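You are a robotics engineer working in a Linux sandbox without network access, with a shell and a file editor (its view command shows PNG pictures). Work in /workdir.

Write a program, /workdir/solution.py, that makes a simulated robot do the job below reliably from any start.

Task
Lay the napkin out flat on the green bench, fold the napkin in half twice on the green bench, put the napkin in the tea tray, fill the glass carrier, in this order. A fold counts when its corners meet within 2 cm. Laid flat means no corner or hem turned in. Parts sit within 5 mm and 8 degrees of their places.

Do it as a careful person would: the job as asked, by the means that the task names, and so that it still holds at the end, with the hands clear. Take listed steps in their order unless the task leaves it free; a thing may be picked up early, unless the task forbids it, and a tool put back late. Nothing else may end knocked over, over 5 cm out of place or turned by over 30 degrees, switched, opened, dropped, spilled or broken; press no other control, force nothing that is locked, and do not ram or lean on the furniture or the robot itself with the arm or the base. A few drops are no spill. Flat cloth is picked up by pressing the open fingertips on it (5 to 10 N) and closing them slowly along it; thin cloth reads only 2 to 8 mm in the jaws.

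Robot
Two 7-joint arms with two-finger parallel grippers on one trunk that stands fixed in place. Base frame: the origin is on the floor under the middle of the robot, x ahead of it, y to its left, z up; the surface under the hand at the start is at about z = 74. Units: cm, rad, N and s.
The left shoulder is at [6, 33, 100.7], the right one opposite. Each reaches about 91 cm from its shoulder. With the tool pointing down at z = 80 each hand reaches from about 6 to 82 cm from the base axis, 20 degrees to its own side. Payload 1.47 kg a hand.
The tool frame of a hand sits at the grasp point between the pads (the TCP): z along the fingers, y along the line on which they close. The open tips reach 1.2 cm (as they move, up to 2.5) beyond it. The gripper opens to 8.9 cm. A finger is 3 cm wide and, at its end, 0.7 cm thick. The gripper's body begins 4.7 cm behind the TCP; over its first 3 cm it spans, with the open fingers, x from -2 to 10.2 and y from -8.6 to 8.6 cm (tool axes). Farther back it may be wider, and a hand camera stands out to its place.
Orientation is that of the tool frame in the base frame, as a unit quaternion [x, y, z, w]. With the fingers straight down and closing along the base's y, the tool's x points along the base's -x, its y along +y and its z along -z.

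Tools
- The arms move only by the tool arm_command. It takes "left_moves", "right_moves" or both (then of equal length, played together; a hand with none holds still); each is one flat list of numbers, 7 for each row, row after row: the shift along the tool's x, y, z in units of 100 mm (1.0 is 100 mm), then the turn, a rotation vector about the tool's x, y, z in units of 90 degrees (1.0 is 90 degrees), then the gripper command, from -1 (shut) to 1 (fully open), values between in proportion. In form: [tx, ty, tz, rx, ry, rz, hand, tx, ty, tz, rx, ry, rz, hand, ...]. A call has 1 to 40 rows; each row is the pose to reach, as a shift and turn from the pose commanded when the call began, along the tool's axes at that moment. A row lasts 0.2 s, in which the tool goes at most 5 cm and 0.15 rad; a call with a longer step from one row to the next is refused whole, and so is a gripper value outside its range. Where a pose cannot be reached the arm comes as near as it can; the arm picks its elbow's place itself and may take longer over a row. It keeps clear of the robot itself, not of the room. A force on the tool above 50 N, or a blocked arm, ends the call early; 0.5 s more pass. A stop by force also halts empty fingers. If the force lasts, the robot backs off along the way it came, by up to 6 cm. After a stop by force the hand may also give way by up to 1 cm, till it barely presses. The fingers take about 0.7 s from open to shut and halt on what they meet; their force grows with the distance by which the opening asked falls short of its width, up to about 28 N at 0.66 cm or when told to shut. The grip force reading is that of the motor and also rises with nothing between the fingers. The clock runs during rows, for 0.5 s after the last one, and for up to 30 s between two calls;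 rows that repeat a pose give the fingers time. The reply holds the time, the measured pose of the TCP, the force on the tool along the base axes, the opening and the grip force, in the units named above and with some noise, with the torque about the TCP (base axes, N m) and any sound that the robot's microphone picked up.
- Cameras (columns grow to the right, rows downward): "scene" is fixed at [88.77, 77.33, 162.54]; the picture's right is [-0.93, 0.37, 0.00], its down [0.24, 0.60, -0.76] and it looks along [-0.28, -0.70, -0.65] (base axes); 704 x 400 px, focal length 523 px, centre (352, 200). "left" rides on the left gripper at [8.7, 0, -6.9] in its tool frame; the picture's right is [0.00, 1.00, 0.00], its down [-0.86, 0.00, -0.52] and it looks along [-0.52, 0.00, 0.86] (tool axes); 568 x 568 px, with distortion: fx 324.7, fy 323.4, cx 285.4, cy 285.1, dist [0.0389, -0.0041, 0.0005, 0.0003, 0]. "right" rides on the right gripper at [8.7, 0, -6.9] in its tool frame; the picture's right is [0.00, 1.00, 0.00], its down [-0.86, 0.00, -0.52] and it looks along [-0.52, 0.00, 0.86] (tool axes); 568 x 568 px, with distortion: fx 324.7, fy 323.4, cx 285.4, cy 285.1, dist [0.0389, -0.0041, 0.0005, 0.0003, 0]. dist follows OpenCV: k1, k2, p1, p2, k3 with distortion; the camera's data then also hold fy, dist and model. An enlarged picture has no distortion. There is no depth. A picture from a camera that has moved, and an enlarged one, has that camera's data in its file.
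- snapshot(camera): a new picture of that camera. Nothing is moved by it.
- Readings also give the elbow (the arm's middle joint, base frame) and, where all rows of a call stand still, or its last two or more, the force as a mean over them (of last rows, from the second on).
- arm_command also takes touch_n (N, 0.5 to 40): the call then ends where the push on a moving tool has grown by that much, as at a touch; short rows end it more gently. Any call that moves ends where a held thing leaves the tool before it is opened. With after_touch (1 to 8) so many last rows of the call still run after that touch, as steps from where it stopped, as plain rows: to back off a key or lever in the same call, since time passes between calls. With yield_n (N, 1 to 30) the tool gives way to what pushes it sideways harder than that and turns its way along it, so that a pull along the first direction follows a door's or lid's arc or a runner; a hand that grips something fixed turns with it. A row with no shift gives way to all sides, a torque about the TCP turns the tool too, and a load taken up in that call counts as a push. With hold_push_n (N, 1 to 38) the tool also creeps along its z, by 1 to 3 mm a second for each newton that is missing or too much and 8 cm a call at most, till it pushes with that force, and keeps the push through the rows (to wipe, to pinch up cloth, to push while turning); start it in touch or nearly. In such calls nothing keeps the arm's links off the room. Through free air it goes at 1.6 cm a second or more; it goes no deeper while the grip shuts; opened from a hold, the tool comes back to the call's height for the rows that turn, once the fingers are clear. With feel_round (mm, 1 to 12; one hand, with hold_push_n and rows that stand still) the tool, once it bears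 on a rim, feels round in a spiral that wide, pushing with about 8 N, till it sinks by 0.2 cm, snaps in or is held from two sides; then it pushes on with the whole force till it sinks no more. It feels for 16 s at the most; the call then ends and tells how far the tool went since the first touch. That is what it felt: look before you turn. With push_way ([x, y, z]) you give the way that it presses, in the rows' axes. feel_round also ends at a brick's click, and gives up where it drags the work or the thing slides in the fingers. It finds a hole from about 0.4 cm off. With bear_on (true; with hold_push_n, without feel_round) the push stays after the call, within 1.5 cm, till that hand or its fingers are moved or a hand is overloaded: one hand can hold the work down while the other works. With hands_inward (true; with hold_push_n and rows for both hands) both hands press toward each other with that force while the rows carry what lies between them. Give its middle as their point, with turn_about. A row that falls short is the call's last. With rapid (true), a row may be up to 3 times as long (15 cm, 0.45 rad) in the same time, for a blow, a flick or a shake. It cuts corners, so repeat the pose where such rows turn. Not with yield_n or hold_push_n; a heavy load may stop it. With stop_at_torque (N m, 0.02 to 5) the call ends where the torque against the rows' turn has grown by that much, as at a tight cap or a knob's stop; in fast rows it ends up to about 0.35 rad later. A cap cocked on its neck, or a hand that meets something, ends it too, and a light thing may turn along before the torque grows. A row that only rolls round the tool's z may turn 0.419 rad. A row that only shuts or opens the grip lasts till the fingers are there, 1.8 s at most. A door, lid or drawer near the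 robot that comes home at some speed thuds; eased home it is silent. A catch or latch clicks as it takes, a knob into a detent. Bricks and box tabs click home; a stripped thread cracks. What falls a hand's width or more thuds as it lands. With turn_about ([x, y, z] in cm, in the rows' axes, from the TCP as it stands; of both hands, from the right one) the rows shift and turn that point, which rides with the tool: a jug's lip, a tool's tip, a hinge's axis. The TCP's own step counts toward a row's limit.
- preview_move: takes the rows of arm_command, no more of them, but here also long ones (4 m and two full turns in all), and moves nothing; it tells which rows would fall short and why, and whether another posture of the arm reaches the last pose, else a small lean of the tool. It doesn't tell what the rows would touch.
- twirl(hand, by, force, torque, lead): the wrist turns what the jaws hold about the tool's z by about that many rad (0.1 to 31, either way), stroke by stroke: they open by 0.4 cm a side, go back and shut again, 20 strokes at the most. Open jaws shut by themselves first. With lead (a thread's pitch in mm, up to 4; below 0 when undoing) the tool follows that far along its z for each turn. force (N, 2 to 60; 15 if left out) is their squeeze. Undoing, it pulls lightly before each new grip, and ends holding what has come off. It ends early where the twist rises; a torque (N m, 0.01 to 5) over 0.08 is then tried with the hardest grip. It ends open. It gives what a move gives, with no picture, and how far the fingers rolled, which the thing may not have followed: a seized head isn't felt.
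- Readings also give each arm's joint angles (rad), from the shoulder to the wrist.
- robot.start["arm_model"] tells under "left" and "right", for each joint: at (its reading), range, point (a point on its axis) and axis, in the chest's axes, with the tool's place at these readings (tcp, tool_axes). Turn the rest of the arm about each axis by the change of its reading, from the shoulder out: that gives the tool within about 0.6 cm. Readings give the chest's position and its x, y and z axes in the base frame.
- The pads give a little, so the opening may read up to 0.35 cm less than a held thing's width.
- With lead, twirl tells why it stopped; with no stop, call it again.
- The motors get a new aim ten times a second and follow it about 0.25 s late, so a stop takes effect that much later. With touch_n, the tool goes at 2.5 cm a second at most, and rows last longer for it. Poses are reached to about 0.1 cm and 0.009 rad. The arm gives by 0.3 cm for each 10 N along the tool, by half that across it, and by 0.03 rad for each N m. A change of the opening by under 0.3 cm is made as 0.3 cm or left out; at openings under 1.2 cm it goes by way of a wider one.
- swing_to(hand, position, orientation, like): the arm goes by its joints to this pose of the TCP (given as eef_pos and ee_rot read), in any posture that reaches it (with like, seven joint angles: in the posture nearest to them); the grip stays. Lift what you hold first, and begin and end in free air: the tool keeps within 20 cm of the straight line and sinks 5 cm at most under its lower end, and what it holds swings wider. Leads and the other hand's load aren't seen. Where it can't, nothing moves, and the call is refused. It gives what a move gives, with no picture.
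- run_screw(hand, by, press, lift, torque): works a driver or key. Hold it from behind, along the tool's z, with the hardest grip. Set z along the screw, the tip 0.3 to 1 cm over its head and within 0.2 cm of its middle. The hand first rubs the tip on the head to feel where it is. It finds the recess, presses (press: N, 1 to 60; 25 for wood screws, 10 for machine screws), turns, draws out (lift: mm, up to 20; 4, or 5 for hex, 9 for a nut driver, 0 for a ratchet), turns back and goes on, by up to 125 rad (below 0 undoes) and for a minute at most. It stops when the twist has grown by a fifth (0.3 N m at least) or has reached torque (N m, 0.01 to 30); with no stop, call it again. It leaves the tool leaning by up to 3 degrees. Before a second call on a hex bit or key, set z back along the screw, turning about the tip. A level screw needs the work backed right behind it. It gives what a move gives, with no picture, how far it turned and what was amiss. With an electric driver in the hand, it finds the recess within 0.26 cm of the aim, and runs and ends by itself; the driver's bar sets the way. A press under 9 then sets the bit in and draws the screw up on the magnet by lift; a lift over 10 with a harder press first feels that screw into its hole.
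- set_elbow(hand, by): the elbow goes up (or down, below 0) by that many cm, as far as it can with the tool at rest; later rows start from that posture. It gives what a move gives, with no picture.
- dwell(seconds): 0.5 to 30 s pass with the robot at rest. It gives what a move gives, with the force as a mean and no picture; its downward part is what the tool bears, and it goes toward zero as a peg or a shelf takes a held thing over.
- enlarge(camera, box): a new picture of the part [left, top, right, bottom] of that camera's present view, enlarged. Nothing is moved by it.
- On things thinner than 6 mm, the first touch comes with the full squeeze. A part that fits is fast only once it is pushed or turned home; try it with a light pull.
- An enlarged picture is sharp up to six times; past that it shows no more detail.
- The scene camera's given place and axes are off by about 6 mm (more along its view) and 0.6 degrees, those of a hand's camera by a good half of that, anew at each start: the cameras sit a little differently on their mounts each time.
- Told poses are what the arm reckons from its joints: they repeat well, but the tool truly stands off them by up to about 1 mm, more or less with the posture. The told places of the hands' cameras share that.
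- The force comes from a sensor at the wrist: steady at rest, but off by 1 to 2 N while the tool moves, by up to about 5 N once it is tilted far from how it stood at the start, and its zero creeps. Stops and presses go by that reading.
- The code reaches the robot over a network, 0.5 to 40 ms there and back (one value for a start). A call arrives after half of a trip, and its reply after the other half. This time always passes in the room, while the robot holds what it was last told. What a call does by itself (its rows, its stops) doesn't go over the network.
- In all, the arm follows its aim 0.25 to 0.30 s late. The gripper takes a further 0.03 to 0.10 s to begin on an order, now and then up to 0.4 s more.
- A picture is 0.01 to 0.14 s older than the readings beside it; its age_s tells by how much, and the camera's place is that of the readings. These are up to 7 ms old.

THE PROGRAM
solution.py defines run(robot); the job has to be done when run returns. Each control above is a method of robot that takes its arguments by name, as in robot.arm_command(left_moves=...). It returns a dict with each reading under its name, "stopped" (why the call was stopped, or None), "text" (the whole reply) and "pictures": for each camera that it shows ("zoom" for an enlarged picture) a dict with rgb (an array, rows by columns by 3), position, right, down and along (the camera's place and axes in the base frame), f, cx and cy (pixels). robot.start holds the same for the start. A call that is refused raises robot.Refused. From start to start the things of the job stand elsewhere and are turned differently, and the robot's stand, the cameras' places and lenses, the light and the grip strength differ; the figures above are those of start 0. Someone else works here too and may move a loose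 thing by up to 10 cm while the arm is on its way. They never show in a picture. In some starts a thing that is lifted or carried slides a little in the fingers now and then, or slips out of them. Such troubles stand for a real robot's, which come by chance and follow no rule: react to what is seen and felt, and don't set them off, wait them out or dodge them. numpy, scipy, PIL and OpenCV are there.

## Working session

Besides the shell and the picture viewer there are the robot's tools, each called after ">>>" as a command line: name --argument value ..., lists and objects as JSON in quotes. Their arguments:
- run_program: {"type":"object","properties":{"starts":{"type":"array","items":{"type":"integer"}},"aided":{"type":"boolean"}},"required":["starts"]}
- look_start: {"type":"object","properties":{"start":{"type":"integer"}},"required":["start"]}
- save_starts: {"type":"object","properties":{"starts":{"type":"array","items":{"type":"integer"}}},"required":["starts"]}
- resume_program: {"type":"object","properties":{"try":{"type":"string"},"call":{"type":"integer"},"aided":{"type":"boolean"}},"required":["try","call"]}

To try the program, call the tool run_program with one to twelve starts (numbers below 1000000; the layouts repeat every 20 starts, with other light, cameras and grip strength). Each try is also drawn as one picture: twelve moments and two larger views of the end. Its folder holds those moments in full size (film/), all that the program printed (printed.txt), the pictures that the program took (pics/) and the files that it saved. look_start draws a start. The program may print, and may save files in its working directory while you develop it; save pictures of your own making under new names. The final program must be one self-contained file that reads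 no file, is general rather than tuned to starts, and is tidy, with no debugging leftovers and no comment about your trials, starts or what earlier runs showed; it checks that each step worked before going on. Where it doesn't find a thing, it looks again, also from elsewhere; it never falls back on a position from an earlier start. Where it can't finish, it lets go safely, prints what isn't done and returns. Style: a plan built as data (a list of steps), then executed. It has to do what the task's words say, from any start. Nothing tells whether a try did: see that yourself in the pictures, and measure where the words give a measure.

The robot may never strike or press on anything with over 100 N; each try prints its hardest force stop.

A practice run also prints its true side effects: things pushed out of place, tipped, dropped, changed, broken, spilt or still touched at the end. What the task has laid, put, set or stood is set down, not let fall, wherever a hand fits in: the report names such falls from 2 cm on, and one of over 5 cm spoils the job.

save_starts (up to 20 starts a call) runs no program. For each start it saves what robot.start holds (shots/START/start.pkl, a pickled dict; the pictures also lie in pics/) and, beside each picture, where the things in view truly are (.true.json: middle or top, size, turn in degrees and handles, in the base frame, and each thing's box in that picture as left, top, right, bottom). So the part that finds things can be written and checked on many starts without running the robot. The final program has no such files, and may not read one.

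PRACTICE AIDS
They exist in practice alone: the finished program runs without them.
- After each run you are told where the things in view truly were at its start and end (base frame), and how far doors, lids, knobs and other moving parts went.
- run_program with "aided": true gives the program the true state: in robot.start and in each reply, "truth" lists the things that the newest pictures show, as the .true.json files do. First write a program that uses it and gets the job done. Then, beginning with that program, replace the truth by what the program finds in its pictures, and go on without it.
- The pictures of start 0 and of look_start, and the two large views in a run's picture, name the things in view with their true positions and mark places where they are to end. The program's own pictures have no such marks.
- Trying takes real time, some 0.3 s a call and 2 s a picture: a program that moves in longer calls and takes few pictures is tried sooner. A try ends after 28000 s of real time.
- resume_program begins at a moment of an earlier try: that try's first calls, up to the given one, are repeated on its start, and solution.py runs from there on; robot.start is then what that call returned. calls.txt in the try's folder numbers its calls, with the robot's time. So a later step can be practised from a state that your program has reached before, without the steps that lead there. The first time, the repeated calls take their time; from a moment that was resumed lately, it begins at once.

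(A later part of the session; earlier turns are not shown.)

```bash
cd /workdir; cat dev/t11.py; cat dev/lv.py; cat dev/s2.py; cat dev/f4.py; cat dev/ed.py dev/exp.py; grep -h "shut \[" runs/076*/log.txt | cut -c1-60 | head -40; grep -h "lifted" runs/076*/log.txt | wc -l
```

```text
exec(open('/workdir/dev/mock.py').read())
import time
trace_gaps=trace_fold=dump_views=trace_truth=lambda *a:None
def trace(*a):
    if 'runway' in a[0] or 'no route' in a[0] or 'holds' in a[0]: print('   ',*a)
Mock.set_elbow=lambda s,**k:s.r
class W:
    found=range(100); margins=np.array([.46,.46])
    def __init__(s,c,t): s.c,s.t=c,t
    def at(s,p): return s.c+np.array(p)@unit(s.t+np.array([0,90]))
class C:
    def __init__(s,mid,turn,size): s.m,s.t,s.s=mid,turn,np.array(size); s.weave=W(mid,turn); s.centre=mid; s.area=np.prod(size)
    def frame(s,way):
        k=round((way-s.t)/90); return s.m,s.t+90*k,s.s[::-1] if k%2 else s.s
    def ends_of_side(s,way):
        m,t,z=s.frame(way); return np.array([m+(z/2*(1,k))@unit(t+np.array([0,90])) for k in (-1,1)])
    def depth(s,p,way):
        m,t,z=s.frame(way); return z[0]/2-(p-m)@unit(t)
    def top_layer(s,way,mg,size): return W(s.ends_of_side(way)[1],s.frame(way)[1])
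for n in map(int,sys.argv[1].split(',')) if len(sys.argv)>1 else range(20):
    r,arms,b=setup(n); S=Spreader(arms,b); F=Folder(arms,b,S); c,t=b.free_spot(); arms.aside['right']=b.tray[1]-4; print(n,c,t); t0=time.time(); arms.raise_elbows=lambda:0
    def look(cl): 
        arms.park('left'); b.view_pose('right',cl.m,36,270) and arms.travel({"right":b.view_pose("right",cl.m,36,270)}); b.see_both_ways=lambda *a:[cl,cl]; F.seen=[cl,cl]
    om=arms.move; worst=[9,9]
    def move(*stops,**k):
        for s in stops:
            for h in HANDS:
                if h in s and s[h].z<90: worst[0]=min(worst[0],clearance(s[h],b.posts()))
        g=arms.least_gap(*[{h:s[h] for h in HANDS if h in s} for s in stops]); worst[1]=min(worst[1],g)
        if g<0.5: print('      gap %.1f'%g,sys._getframe(1).f_code.co_name,[[s[h].numbers[:6].round() for h in HANDS if h in s] for s in stops])
        return om(*stops,**k)
    arms.move=move
    def rep(tag): print('    ',tag,'worst',np.round(worst,1)); worst[:]=9,9
    try:
        look(C(c,t,(33.5,33.5))); F.fold_once(); rep('fold1'); st=C(b.napkin,F.way,(17,33.5)); w=F.way
        look(st); F.open_strip(); rep('open strip'); F.way=w
        look(st); F.fold_again(); rep('fold2'); st=C(b.napkin,F.way,(17,17))
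        look(st); F.open_stack(); rep('open stack')
        look(st); F.put_in_tray(); rep('tray')
        look(C(b.napkin,F.way,(17,17))); F.put_in_tray(); rep('tray again')
        look(C(b.napkin,F.way,(17,17))); F.shift(c,t); rep('back')
    except Failure as e: print('    FAIL',e)
exec(open('/workdir/dev/load.py').read())
import pickle
def trace(*a): pass
def load_views(f,half=26,cell=0.1,front=0):
    d=pickle.load(open(f,'rb')); out=[]
    for pic,place,axes,centre,z in d['views']:
        pic=dict(pic,rgb=cv2.imdecode(pic['rgb'],1)); v=View(pic); v.place,v.axes=place,axes
        out.append(Cloth(Map(v,centre,half,z,cell),centre[0]-half+2))
    return d,out
import sys,re,glob,ast
import numpy as np
for f in sorted(glob.glob('/workdir/runs/'+sys.argv[1]+'/log.txt')):
    out=[]
    for l in open(f):
        w=l.split(); t=w[0]
        if len(w)<2: continue
        if w[1]=='seen': out.append('[%s]'%w[-2])
        elif w[1]=='worst': out.append('e%.1f%s'%(float(w[-2]),'' if w[-1]=='True' else '?'))
        elif w[1]=='weave':
            s='s%.1f'%max(float(x) for x in re.findall(r'-?\d+\.\d*',l.split('corners')[1]))
            if s!=out[-1]: out.append(s)
        elif w[1]=='skew': out.append('k%.1f'%float(w[2]))
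        elif w[1]=='REMEDY': out.append({'lay_anew':'','unroll':'UNR','square_up':'SQ','unshear':'SH','draw_aside':'ASIDE','None':''}[w[2]]+('!' if w[3]=='2' else ''))
        elif w[1]=='holds': out.append('%s:%s%s'%(t,w[4],w[3].split('.')[0] if w[3]!='None' else ''))
        elif w[1]=='lifted' and min(ast.literal_eval(l.split('lifted ')[1]) or [1])<=0.1: out.append('miss'+l.split('lifted ')[1].strip().replace(' ',''))
        elif w[1]=='kite': out.append('kite')
        elif w[1]=='DONE': out.append('\n   %s FLAT'%t)
        elif w[1] in('fold1','fold2','tray') and 'pairs' in l: out.append('%s=%s'%(w[1],l.split('pairs [')[1].split()[1 if w[1]=='fold1' else 2].strip(']')))
        elif w[1] in('UNFOLD','FAIL','MOVED','STEP') and not (w[1]=='MOVED' and int(t)<70): out.append('\n   '+l.strip()[:90]+' ')
        elif w[1]=='!!': out.append('!!')
    print(f.split('/')[-2],re.sub(' +',' ',' '.join(out)).replace('] ',']'))
# stages of fold 2, corners labelled To Ti Bi Bo from the FLAT line; along = toward the free ends (+y), across = +x
import sys,re,glob,numpy as np,ast
np.set_printoptions(precision=1,suppress=True,linewidth=200,floatmode='fixed',sign=' ')
def C_of(l):
    m=re.search(r'\[\[.*?\]\]',l); return np.array(ast.literal_eval(m.group(0)))
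for d in sorted(sum([glob.glob(g) for g in sys.argv[1:]],[])):
    o=None;st={}
    for l in open(d+'/log.txt'):
        w=l.split()
        if len(w)<2: continue
        if w[1]=='EXP': exp=re.findall(r'shift\d: ([-\d.]+)',l)
        if w[1]=='FLAT':
            C=C_of(l)[:,:2]; C=C-C.mean(0); o=[(C@v).argmax() for v in ((1,1),(-1,1),(-1,-1),(1,-1))]; st={}; n=0
        if o is None or '[[' not in l: continue
        if w[1]=='hung' and w[2]=='way': way=float(w[3])
        if w[1] in('fold1','gathered','shut','hung','landed','fold2','up','tray') and 'pairs' in l:
            C=C_of(l[l.index('call'):])[o]
            if w[1]=='fold1': print(d[5:],w[0],exp,'fold1 in-out L',(C[1]-C[0])[:2],'R',(C[2]-C[3])[:2]); n=1; C1=C
            elif n and w[1] in('gathered','shut'): print('     %-8s'%w[1],'L',(C[1]-C[0])[:2],'R',(C[2]-C[3])[:2],'moved To',(C[0]-C1[0])[:2],'Bo',(C[3]-C1[3])[:2],l[l.index(w[1])+len(w[1]):l.index('call')])
            elif n and w[1] in ('hung','up'): print('     %-8s'%w[1],'z',C[:,2]-C[0,2],'x',C[:,0]-C[0,0],'y',C[:,1]-C[0,1])
            elif n:
                u=np.array([np.cos(np.radians(way+180)),np.sin(np.radians(way+180))]); v=np.array([u[1],-u[0]]); P=(C-C[0])[:,:2]
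                print('     %-8s'%w[1],'along',P@u,'across',P@v,'gap',l.split('pairs')[1].split()[-1].strip(']'))
        if w[1]=='UNFOLD': o=None
def sub(f,a,b):
    f='/workdir/'+f; s=open(f).read(); assert s.count(a)==1,(f,s.count(a),a); open(f,'w').write(s.replace(a,b))
def cut(f,a,b,new):
    f='/workdir/'+f; s=open(f).read(); assert s.count(a)==1,(f,s.count(a),a); i=s.index(a); j=s.index(b,i) if b else len(s); open(f,'w').write(s[:i]+new+s[j:])
import os,random
EXP=dict(until=1e9)
332 shut [0.76, 0.28] call 183 [[49.3, -27.2, 74.3], [49.3, 
267 shut [0.24, 0.67] call 136 [[50.2, -31.0, 74.1], [50.5, 
466 shut [0.28, 0.28] call 263 [[50.7, -34.1, 74.1], [49.8, 
498 shut [0.87] call 280 [[48.3, -13.0, 74.1], [48.6, -13.6,
388 shut [0.24, 0.27] call 201 [[47.5, -7.3, 74.1], [49.7, -
246 shut [0.56, 0.28] call 123 [[52.4, -0.2, 74.4], [50.9, -
278 shut [1.04] call 140 [[51.7, -7.2, 74.3], [50.1, -7.4, 7
307 shut [0.44] call 156 [[58.8, -39.5, 74.6], [57.3, -39.8,
348 shut [0.27, 0.32] call 186 [[49.4, -29.5, 74.1], [49.1, 
379 shut [0.84] call 203 [[49.4, -8.1, 74.4], [49.5, -9.9, 7
419 shut [0.29, 0.29] call 221 [[50.9, -41.7, 74.4], [49.2, 
300 shut [0.57, 0.19] call 165 [[52.4, 1.1, 74.3], [47.8, -2
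269 shut [0.77, 0.29] call 142 [[51.4, 3.1, 74.1], [49.5, -2
301 shut [0.44] call 159 [[52.2, -5.1, 74.1], [49.7, -4.7, 7
330 shut [0.68] call 175 [[59.3, -43.2, 74.5], [57.4, -42.5,
258 shut [0.27, 0.86] call 136 [[49.8, -46.6, 74.6], [50.3, 
441 shut [0.62, 0.2] call 232 [[48.0, -16.1, 74.3], [47.7, -
402 shut [0.33, 0.33] call 217 [[51.0, -2.4, 74.1], [49.9, -
436 shut [1.07] call 235 [[50.3, -9.9, 74.1], [48.9, -9.7, 7
88
```

```bash
cd /workdir; python3 - <<'E'
import pickle,numpy as np
np.set_printoptions(precision=1,suppress=True,linewidth=200,floatmode='fixed',sign=' ')
R=pickle.load(open('viz/stripfeat.pkl','rb'))
print(len(R))
for r in sorted(R,key=lambda r:r[0])[::2]: print('%.1f'%r[0],r[1][:14],r[2],r[3],r[4],r[5][:4])
E
timeout 300 python3 dev/g5.py | cut -c1-190
```

```text
76
0.0 053_start97/vi 1 [-0.4 -0.6] [-0.4 -0.6] [ 0.0 -0.1 16.9  0.8]
0.0 053_start97/vi 0 [-0.1  0.0] [-0.1  0.0] [ 0.0  0.7 16.9 -0.1]
0.0 076_start136/v 0 [-0.1 -0.0] [-0.1 -0.0] [ 0.0  0.6 16.9 -0.1]
0.1 053_start81/vi 0 [-0.3 -0.2] [-0.4 -0.2] [ 0.0 -0.1 17.0  0.7]
0.1 076_start139/v 0 [-0.2 -0.4] [-0.1 -0.5] [ 0.1 -0.0 16.9  0.7]
0.2 076_start139/v 0 [-0.3  0.1] [-0.3  0.3] [-0.1  0.5 16.8  0.1]
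0.2 076_start122/v 1 [-0.3  0.0] [-0.4 -0.2] [-0.0  0.1 16.8  0.3]
0.3 076_start140/v 1 [-0.2 -0.2] [-0.5 -0.2] [-0.1  0.0 16.9  0.8]
0.3 076_start137/v 0 [-0.4  0.1] [-0.3  0.4] [  0.0   0.6  16.8   0.1]
0.3 076_start129/v 1 [-0.0 -0.3] [ 0.3 -0.4] [ 0.2 -0.0 16.8  0.3]
0.3 053_start81/vi 1 [-0.5 -0.0] [-0.6 -0.3] [-0.1  0.1 16.6  0.6]
0.4 053_start97/vi 0 [-0.1 -0.3] [-0.5 -0.3] [ 0.1 -0.0 16.9  0.4]
0.4 074_start106/v 1 [-0.5 -0.3] [-0.4 -0.7] [  0.0   0.0  16.9   0.7]
0.4 053_start94/vi 1 [-0.3 -0.3] [-0.7 -0.1] [  0.1   0.4  16.9   0.2]
0.5 053_start86/vi 1 [ 0.4  0.1] [ 0.7 -0.3] [ 1.0 -0.0 16.0 -0.3]
0.6 076_start131/v 1 [-0.6  0.1] [-0.5 -0.5] [  0.0   0.0  17.0   0.6]
0.7 074_start106/v 1 [-0.1 -0.3] [ 0.2  0.4] [ 1.7  0.4 15.4 -0.3]
0.8 074_start113/v 0 [-0.5  0.1] [ 0.2  0.6] [  0.2   0.5  16.4   0.3]
0.9 074_start103/v 0 [-0.4 -0.4] [-0.8  0.4] [  0.1   0.6  16.9   0.3]
0.9 053_start81/vi 0 [-0.3 -0.4] [-0.5  0.5] [  0.0   0.7  16.9   0.5]
0.9 076_start125/v 1 [-0.4  0.0] [-0.6  1.0] [  0.0   0.7  16.9   0.0]
1.0 074_start103/v 1 [-0.2 -0.5] [-0.9 -1.2] [ 0.3 -0.2 16.8  0.7]
1.0 076_start139/v 1 [-0.2  0.0] [ 0.2 -0.9] [  0.1   0.4  16.8   0.1]
1.1 053_start94/vi 0 [-0.2 -0.9] [-1.0 -0.2] [-0.1 -0.0 17.0  0.8]
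1.1 076_start129/v 1 [-0.5 -0.2] [-0.5 -1.3] [-0.1 -0.1 16.9  0.7]
1.3 076_start134/v 0 [-0.5  0.2] [-1.1 -0.9] [  0.1   0.3  16.8   0.3]
1.5 076_start131/v 0 [-0.2  0.2] [ 0.9  1.2] [ 1.1  2.7 16.9 -1.6]
1.7 074_start117/v 0 [ 0.2  0.9] [-1.5  0.2] [ 0.1  0.5 17.1 -0.2]
1.9 074_start120/v 0 [-0.4 -0.9] [-1.3 -2.5] [ 0.7 -0.8 16.6  1.3]
2.0 076_start128/v 1 [-0.4  0.2] [ 1.2  1.3] [ 1.7  1.4 16.3 -1.8]
2.3 053_start84/vi 1 [-0.5  0.2] [ 1.8 -0.1] [ 2.3  0.1 14.4 -0.9]
2.5 074_start105/v 0 [-0.0  0.2] [-1.1  2.5] [ 0.1  2.0 18.1 -0.6]
2.7 053_start99/vi 1 [-0.6  0.1] [ 2.0 -0.5] [ 2.4  0.0 14.7 -0.9]
2.7 076_start129/v 0 [-0.3 -0.5] [-2.8  0.6] [  0.2   0.7  16.9   0.1]
3.1 074_start120/v 0 [-1.2 -0.2] [ 1.9  0.3] [ 2.4  0.1 15.1 -1.2]
3.4 074_start120/v 1 [-0.4 -0.5] [ 2.7 -1.9] [ 3.0  0.2 15.4 -0.6]
3.6 074_start120/v 0 [ 0.1 -0.8] [-3.1  0.8] [  0.4   0.8  16.9   0.7]
5.9 074_start108/v 0 [ 2.0 -0.0] [-3.9 -0.6] [ 2.0  0.5 15.8 -0.6]
053_start97/views06_tray.pkl 1.2 none
076_start140/views02_stack         1.4 u [-0.0  0.5 -0.3 -0.9] v [-0.1  0.3 -0.5  0.4] Pu Pv N F N2 F2 Pv2 dent [ 0.4  0.8 17.0 16.5 17.1 15.9  1.1 -0.3] 286
076_start132/views02_stack         1.7 u [ 0.1  0.5  1.0  0.9] v [-0.1 -0.2  0.8 -0.9] Pu Pv N F N2 F2 Pv2 dent [ 0.9  0.9 17.0 16.5 16.9 16.9  0.5 -1.1] 294
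053_start94/views03_tray           1.8 u [-0.4  0.0  0.3 -1.1] v [-0.1 -0.8  1.0  0.1] Pu Pv N F N2 F2 Pv2 dent [ 0.4  1.2 17.4 15.4 17.9 15.6  0.1 -0.9] 255
053_start97/views05_stack          1.8 u [-0.2 -0.5  0.4 -0.0] v [-0.3 -0.3  0.5 -1.3] Pu Pv N F N2 F2 Pv2 dent [ 0.4  0.8 17.0 16.8 17.1 15.9  0.9 -0.4] 294
053_start100/views02_stack         1.9 u [ 0.3 -0.8 -0.9  0.1] v [-0.3 -0.6 -1.1 -2.2] Pu Pv N F N2 F2 Pv2 dent [ 0.3 -0.2 17.8 16.1 17.7 17.9 -0.5  0.3] 282
076_start132/views03_tray          1.9 u [-0.1  0.2  0.9  1.3] v [ 0.1  0.8 -0.3  1.4] Pu Pv N F N2 F2 Pv2 dent [ 1.2  1.4 17.1 16.6 17.1 16.8  0.7 -1.6] 281
076_start137/views04_stack         2.0 u [-0.2 -0.9  1.1 -0.7] v [ 0.1 -0.4 -0.2 -1.0] Pu Pv N F N2 F2 Pv2 dent [ 1.1  0.2 17.5 16.7 17.4 16.2  0.8 -0.4] 292
053_start81/views03_tray           2.1 u [-0.1  0.4  0.5  1.1] v [-0.3  0.7 -0.9  1.3] Pu Pv N F N2 F2 Pv2 dent [ 1.1  1.3 17.0 16.9 17.0 16.9  0.6 -1.5] 285
068_start97/views03_tray.pkl 2.2 none
053_start94/views02_stack          2.2 u [ 0.5 -1.1 -0.3  0.8] v [ 0.1 -1.0 -1.6 -1.9] Pu Pv N F N2 F2 Pv2 dent [ 0.8  0.4 17.0 16.3 17.2 17.1 -0.6 -0.5] 275
076_start128/views03_stack         2.2 u [-0.2 -0.7 -1.9 -2.2] v [-0.2 -0.3 -0.7 -0.1] Pu Pv N F N2 F2 Pv2 dent [-0.0  1.0 18.1 16.9 17.2 17.7 -0.1  0.3] 303
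068_start97/views04_stack          2.2 u [ 0.7 -1.4  0.3 -0.2] v [-4.6 -4.8 -5.5 -6.3] Pu Pv N F N2 F2 Pv2 dent [ 0.6 -4.3 17.2 19.4 16.9 23.7 -5.1  3.0] 222
068_start97/views02_stack          2.2 u [-0.1  0.1  0.4 -1.1] v [-0.2  0.8 -1.0  0.5] Pu Pv N F N2 F2 Pv2 dent [ 0.4  0.8 17.3 16.9 17.2 17.2  0.4 -0.5] 311
076_start137/views03_tray          2.3 u [-0.2  0.7 -1.4 -1.6] v [ 0.1 -0.1 -0.3 -0.5] Pu Pv N F N2 F2 Pv2 dent [ 0.8  0.3 17.7 16.6 17.3 16.1  0.6 -0.4] 288
076_start131/views03_tray          2.4 u [-0.2 -0.5 -1.7 -2.1] v [ 0.1  1.4  1.4  1.6] Pu Pv N F N2 F2 Pv2 dent [-0.0  1.7 18.4 16.1 18.2 15.8  2.4 -0.7] 288
053_start100/views03_tray.pkl 2.5 none
053_start97/views02_stack          2.6 u [ 0.0  0.6  1.7  1.9] v [-1.3 -1.2 -0.2 -2.8] Pu Pv N F N2 F2 Pv2 dent [ 1.7 -0.1 16.3 16.1 16.6 17.6 -0.6 -1.0] 304
076_start137/views02_stack         2.6 u [-0.1  0.4 -1.9 -2.3] v [ 0.0  0.2 -0.4  0.4] Pu Pv N F N2 F2 Pv2 dent [ 0.3  0.5 18.2 16.9 17.1 16.8  0.4 -0.2] 302
076_start131/views04_stack         2.6 u [ 1.1  1.7  2.8  3.3] v [ 1.3  1.0  1.2 -0.2] Pu Pv N F N2 F2 Pv2 dent [ 3.4  1.6 15.1 16.8 14.8 16.2  2.0 -2.9] 286
053_start97/views03_tray           2.7 u [-0.1 -0.5 -1.1 -2.3] v [ 0.7 -1.3 -1.3 -0.8] Pu Pv N F N2 F2 Pv2 dent [-0.0  0.8 17.9 16.7 18.3 17.0  0.0 -0.4] 277
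076_start131/views02_stack         2.7 u [ 0.9  1.7  2.5  3.3] v [ 1.4  0.7  1.5 -0.1] Pu Pv N F N2 F2 Pv2 dent [ 3.4  2.0 15.2 15.7 14.9 15.9  2.5 -2.9] 299
074_start113/views02_stack         2.9 u [-0.2  0.6  0.7 -1.8] v [ 0.1  0.6 -0.9 -0.4] Pu Pv N F N2 F2 Pv2 dent [ 0.7  0.8 17.3 17.0 17.2 16.5  1.2 -0.8] 287
076_start128/views04_tray          2.9 u [-0.2 -0.6 -1.1 -1.5] v [-0.1 -0.6  0.7 -2.3] Pu Pv N F N2 F2 Pv2 dent [-0.1  0.8 17.0 16.8 16.9 17.2  0.1  0.4] 283
053_start81/views02_stack          3.0 u [ 0.1 -0.2  0.8  1.2] v [-0.3 -0.3  0.7 -2.4] Pu Pv N F N2 F2 Pv2 dent [ 1.2  0.8 17.0 16.8 16.9 16.9  0.4 -0.9] 291
053_start86/views02_stack          3.1 u [-0.1 -0.8 -0.5 -0.5] v [ 0.2  0.5 -2.3 -2.6] Pu Pv N F N2 F2 Pv2 dent [ 0.2  1.0 16.8 16.7 16.5 14.5  1.1 -0.2] 281
076_start134/views02_stack         3.4 u [-0.8 -1.1  0.9 -1.5] v [-0.9 -0.7 -1.5  1.0] Pu Pv N F N2 F2 Pv2 dent [  1.0   1.0  17.0  17.3  16.6  17.7   0.5   0.5] 309
076_start125/views02_stack         3.6 u [-0.2  0.0  0.5  1.5] v [ 0.1 -0.2 -0.7 -3.1] Pu Pv N F N2 F2 Pv2 dent [  1.5   0.2  17.2  17.6  16.9  17.9   0.3   0.3] 305
076_start136/views02_stack         3.7 u [-0.2  0.0  0.7 -2.7] v [-0.2 -0.4  0.5  1.9] Pu Pv N F N2 F2 Pv2 dent [ 0.7  1.8 18.5 16.7 17.4 16.4  0.9 -0.6] 310
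076_start122/views03_stack         3.8 u [-0.1 -0.1 -3.1 -3.8] v [-0.3  0.5 -1.3  0.7] Pu Pv N F N2 F2 Pv2 dent [ 0.0  0.8 18.9 17.0 17.4 17.3  0.6 -0.1] 303
053_start86/views03_tray           3.9 u [ 0.9  0.6  0.9  0.9] v [-3.1 -3.5 -6.3 -6.8] Pu Pv N F N2 F2 Pv2 dent [ 1.1 -2.3 15.3 15.3 15.3 16.2 -2.2  1.4] 231
053_start95/views02_stack          4.3 u [-0.4  0.6 -1.5 -3.5] v [ 0.2  0.7 -1.5 -1.2] Pu Pv N F N2 F2 Pv2 dent [ 0.5  0.8 18.8 17.3 18.4 17.4  0.7 -0.7] 304
076_start129/views03_stack         4.6 u [-0.5 -0.8 -0.9 -3.2] v [-0.0 -0.2 -2.2  1.9] Pu Pv N F N2 F2 Pv2 dent [-0.1  2.0 17.0 17.4 16.7 16.9  1.0  0.3] 294
074_start106/views02_stack         4.6 u [ 2.3  2.9  0.8  3.5] v [ 0.2 -0.8  3.2  0.3] Pu Pv N F N2 F2 Pv2 dent [ 3.4  3.0 15.1 16.8 14.7 16.7  1.0 -2.6] 330
074_start106/views04_stack         5.0 u [-0.2 -0.2  0.9 -3.6] v [-0.2  1.1  1.7  3.4] Pu Pv N F N2 F2 Pv2 dent [ 1.1  3.3 17.5 14.5 17.4 14.6  4.4 -1.6] 323
074_start107/views02_stack         5.0 u [ 1.5  2.9  0.8  3.2] v [ 0.4 -0.4  3.3 -1.0] Pu Pv N F N2 F2 Pv2 dent [ 3.2  3.4 15.1 16.8 14.7 16.9  1.3 -2.9] 344
074_start103/views03_stack         5.1 u [-0.4 -1.7 -3.7 -4.9] v [-0.1  1.5  2.2  2.1] Pu Pv N F N2 F2 Pv2 dent [-0.1  1.5 18.9 15.8 16.7 17.1  0.8  0.4] 316
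074_start117/views02_stack         5.5 u [ 1.7  2.7  3.3  0.7] v [-0.3 -1.9  0.1  3.5] Pu Pv N F N2 F2 Pv2 dent [ 3.4  3.4 15.1 16.9 14.7 16.9  2.1 -2.8] 327
053_start82/views02_stack          6.1 u [-0.4 -1.5 -0.9  0.2] v [-0.8 -0.7 -4.1 -6.5] Pu Pv N F N2 F2 Pv2 dent [-0.0 -0.1 17.2 16.8 17.5 18.3  0.6  1.0] 286
053_start99/views02_stack          7.9 u [ 1.7  2.4  2.5 -5.1] v [-0.9  0.8  1.0 -1.2] Pu Pv N F N2 F2 Pv2 dent [ 2.4  1.1 17.2 16.6 15.8 16.6  1.4 -2.2] 310
076_start139/views04_stack         8.5 u [-0.1 -0.1 -4.6 -7.4] v [-0.1 -0.2  5.6 -2.4] Pu Pv N F N2 F2 Pv2 dent [-0.0  5.7 18.3 17.0 16.9 16.1  3.9 -0.7] 334
076_start139/views02_stack         8.6 u [ 1.6 -2.4 -4.1  2.4] v [-0.5  3.1  1.0 -4.0] Pu Pv N F N2 F2 Pv2 dent [ 2.1  3.0 17.5 18.2 15.9 17.6  1.0 -0.5] 344
053_start81/views05_stack         10.3 u [-0.2  1.0 -3.0 -4.3] v [-0.2 -3.1  1.6  5.9] Pu Pv N F N2 F2 Pv2 dent [ 1.0  5.9 18.2 17.6 17.2 17.1  3.7 -1.2] 349
053_start84/views02_stack         12.2 u [ 2.9  2.9 -5.4 -4.2] v [ 0.2 -1.3 -2.7  8.8] Pu Pv N F N2 F2 Pv2 dent [ 3.0  8.7 17.6 16.9 15.7 16.1  5.0 -3.1] 353
076_start140/views03_tray.pkl 12.2 none
```

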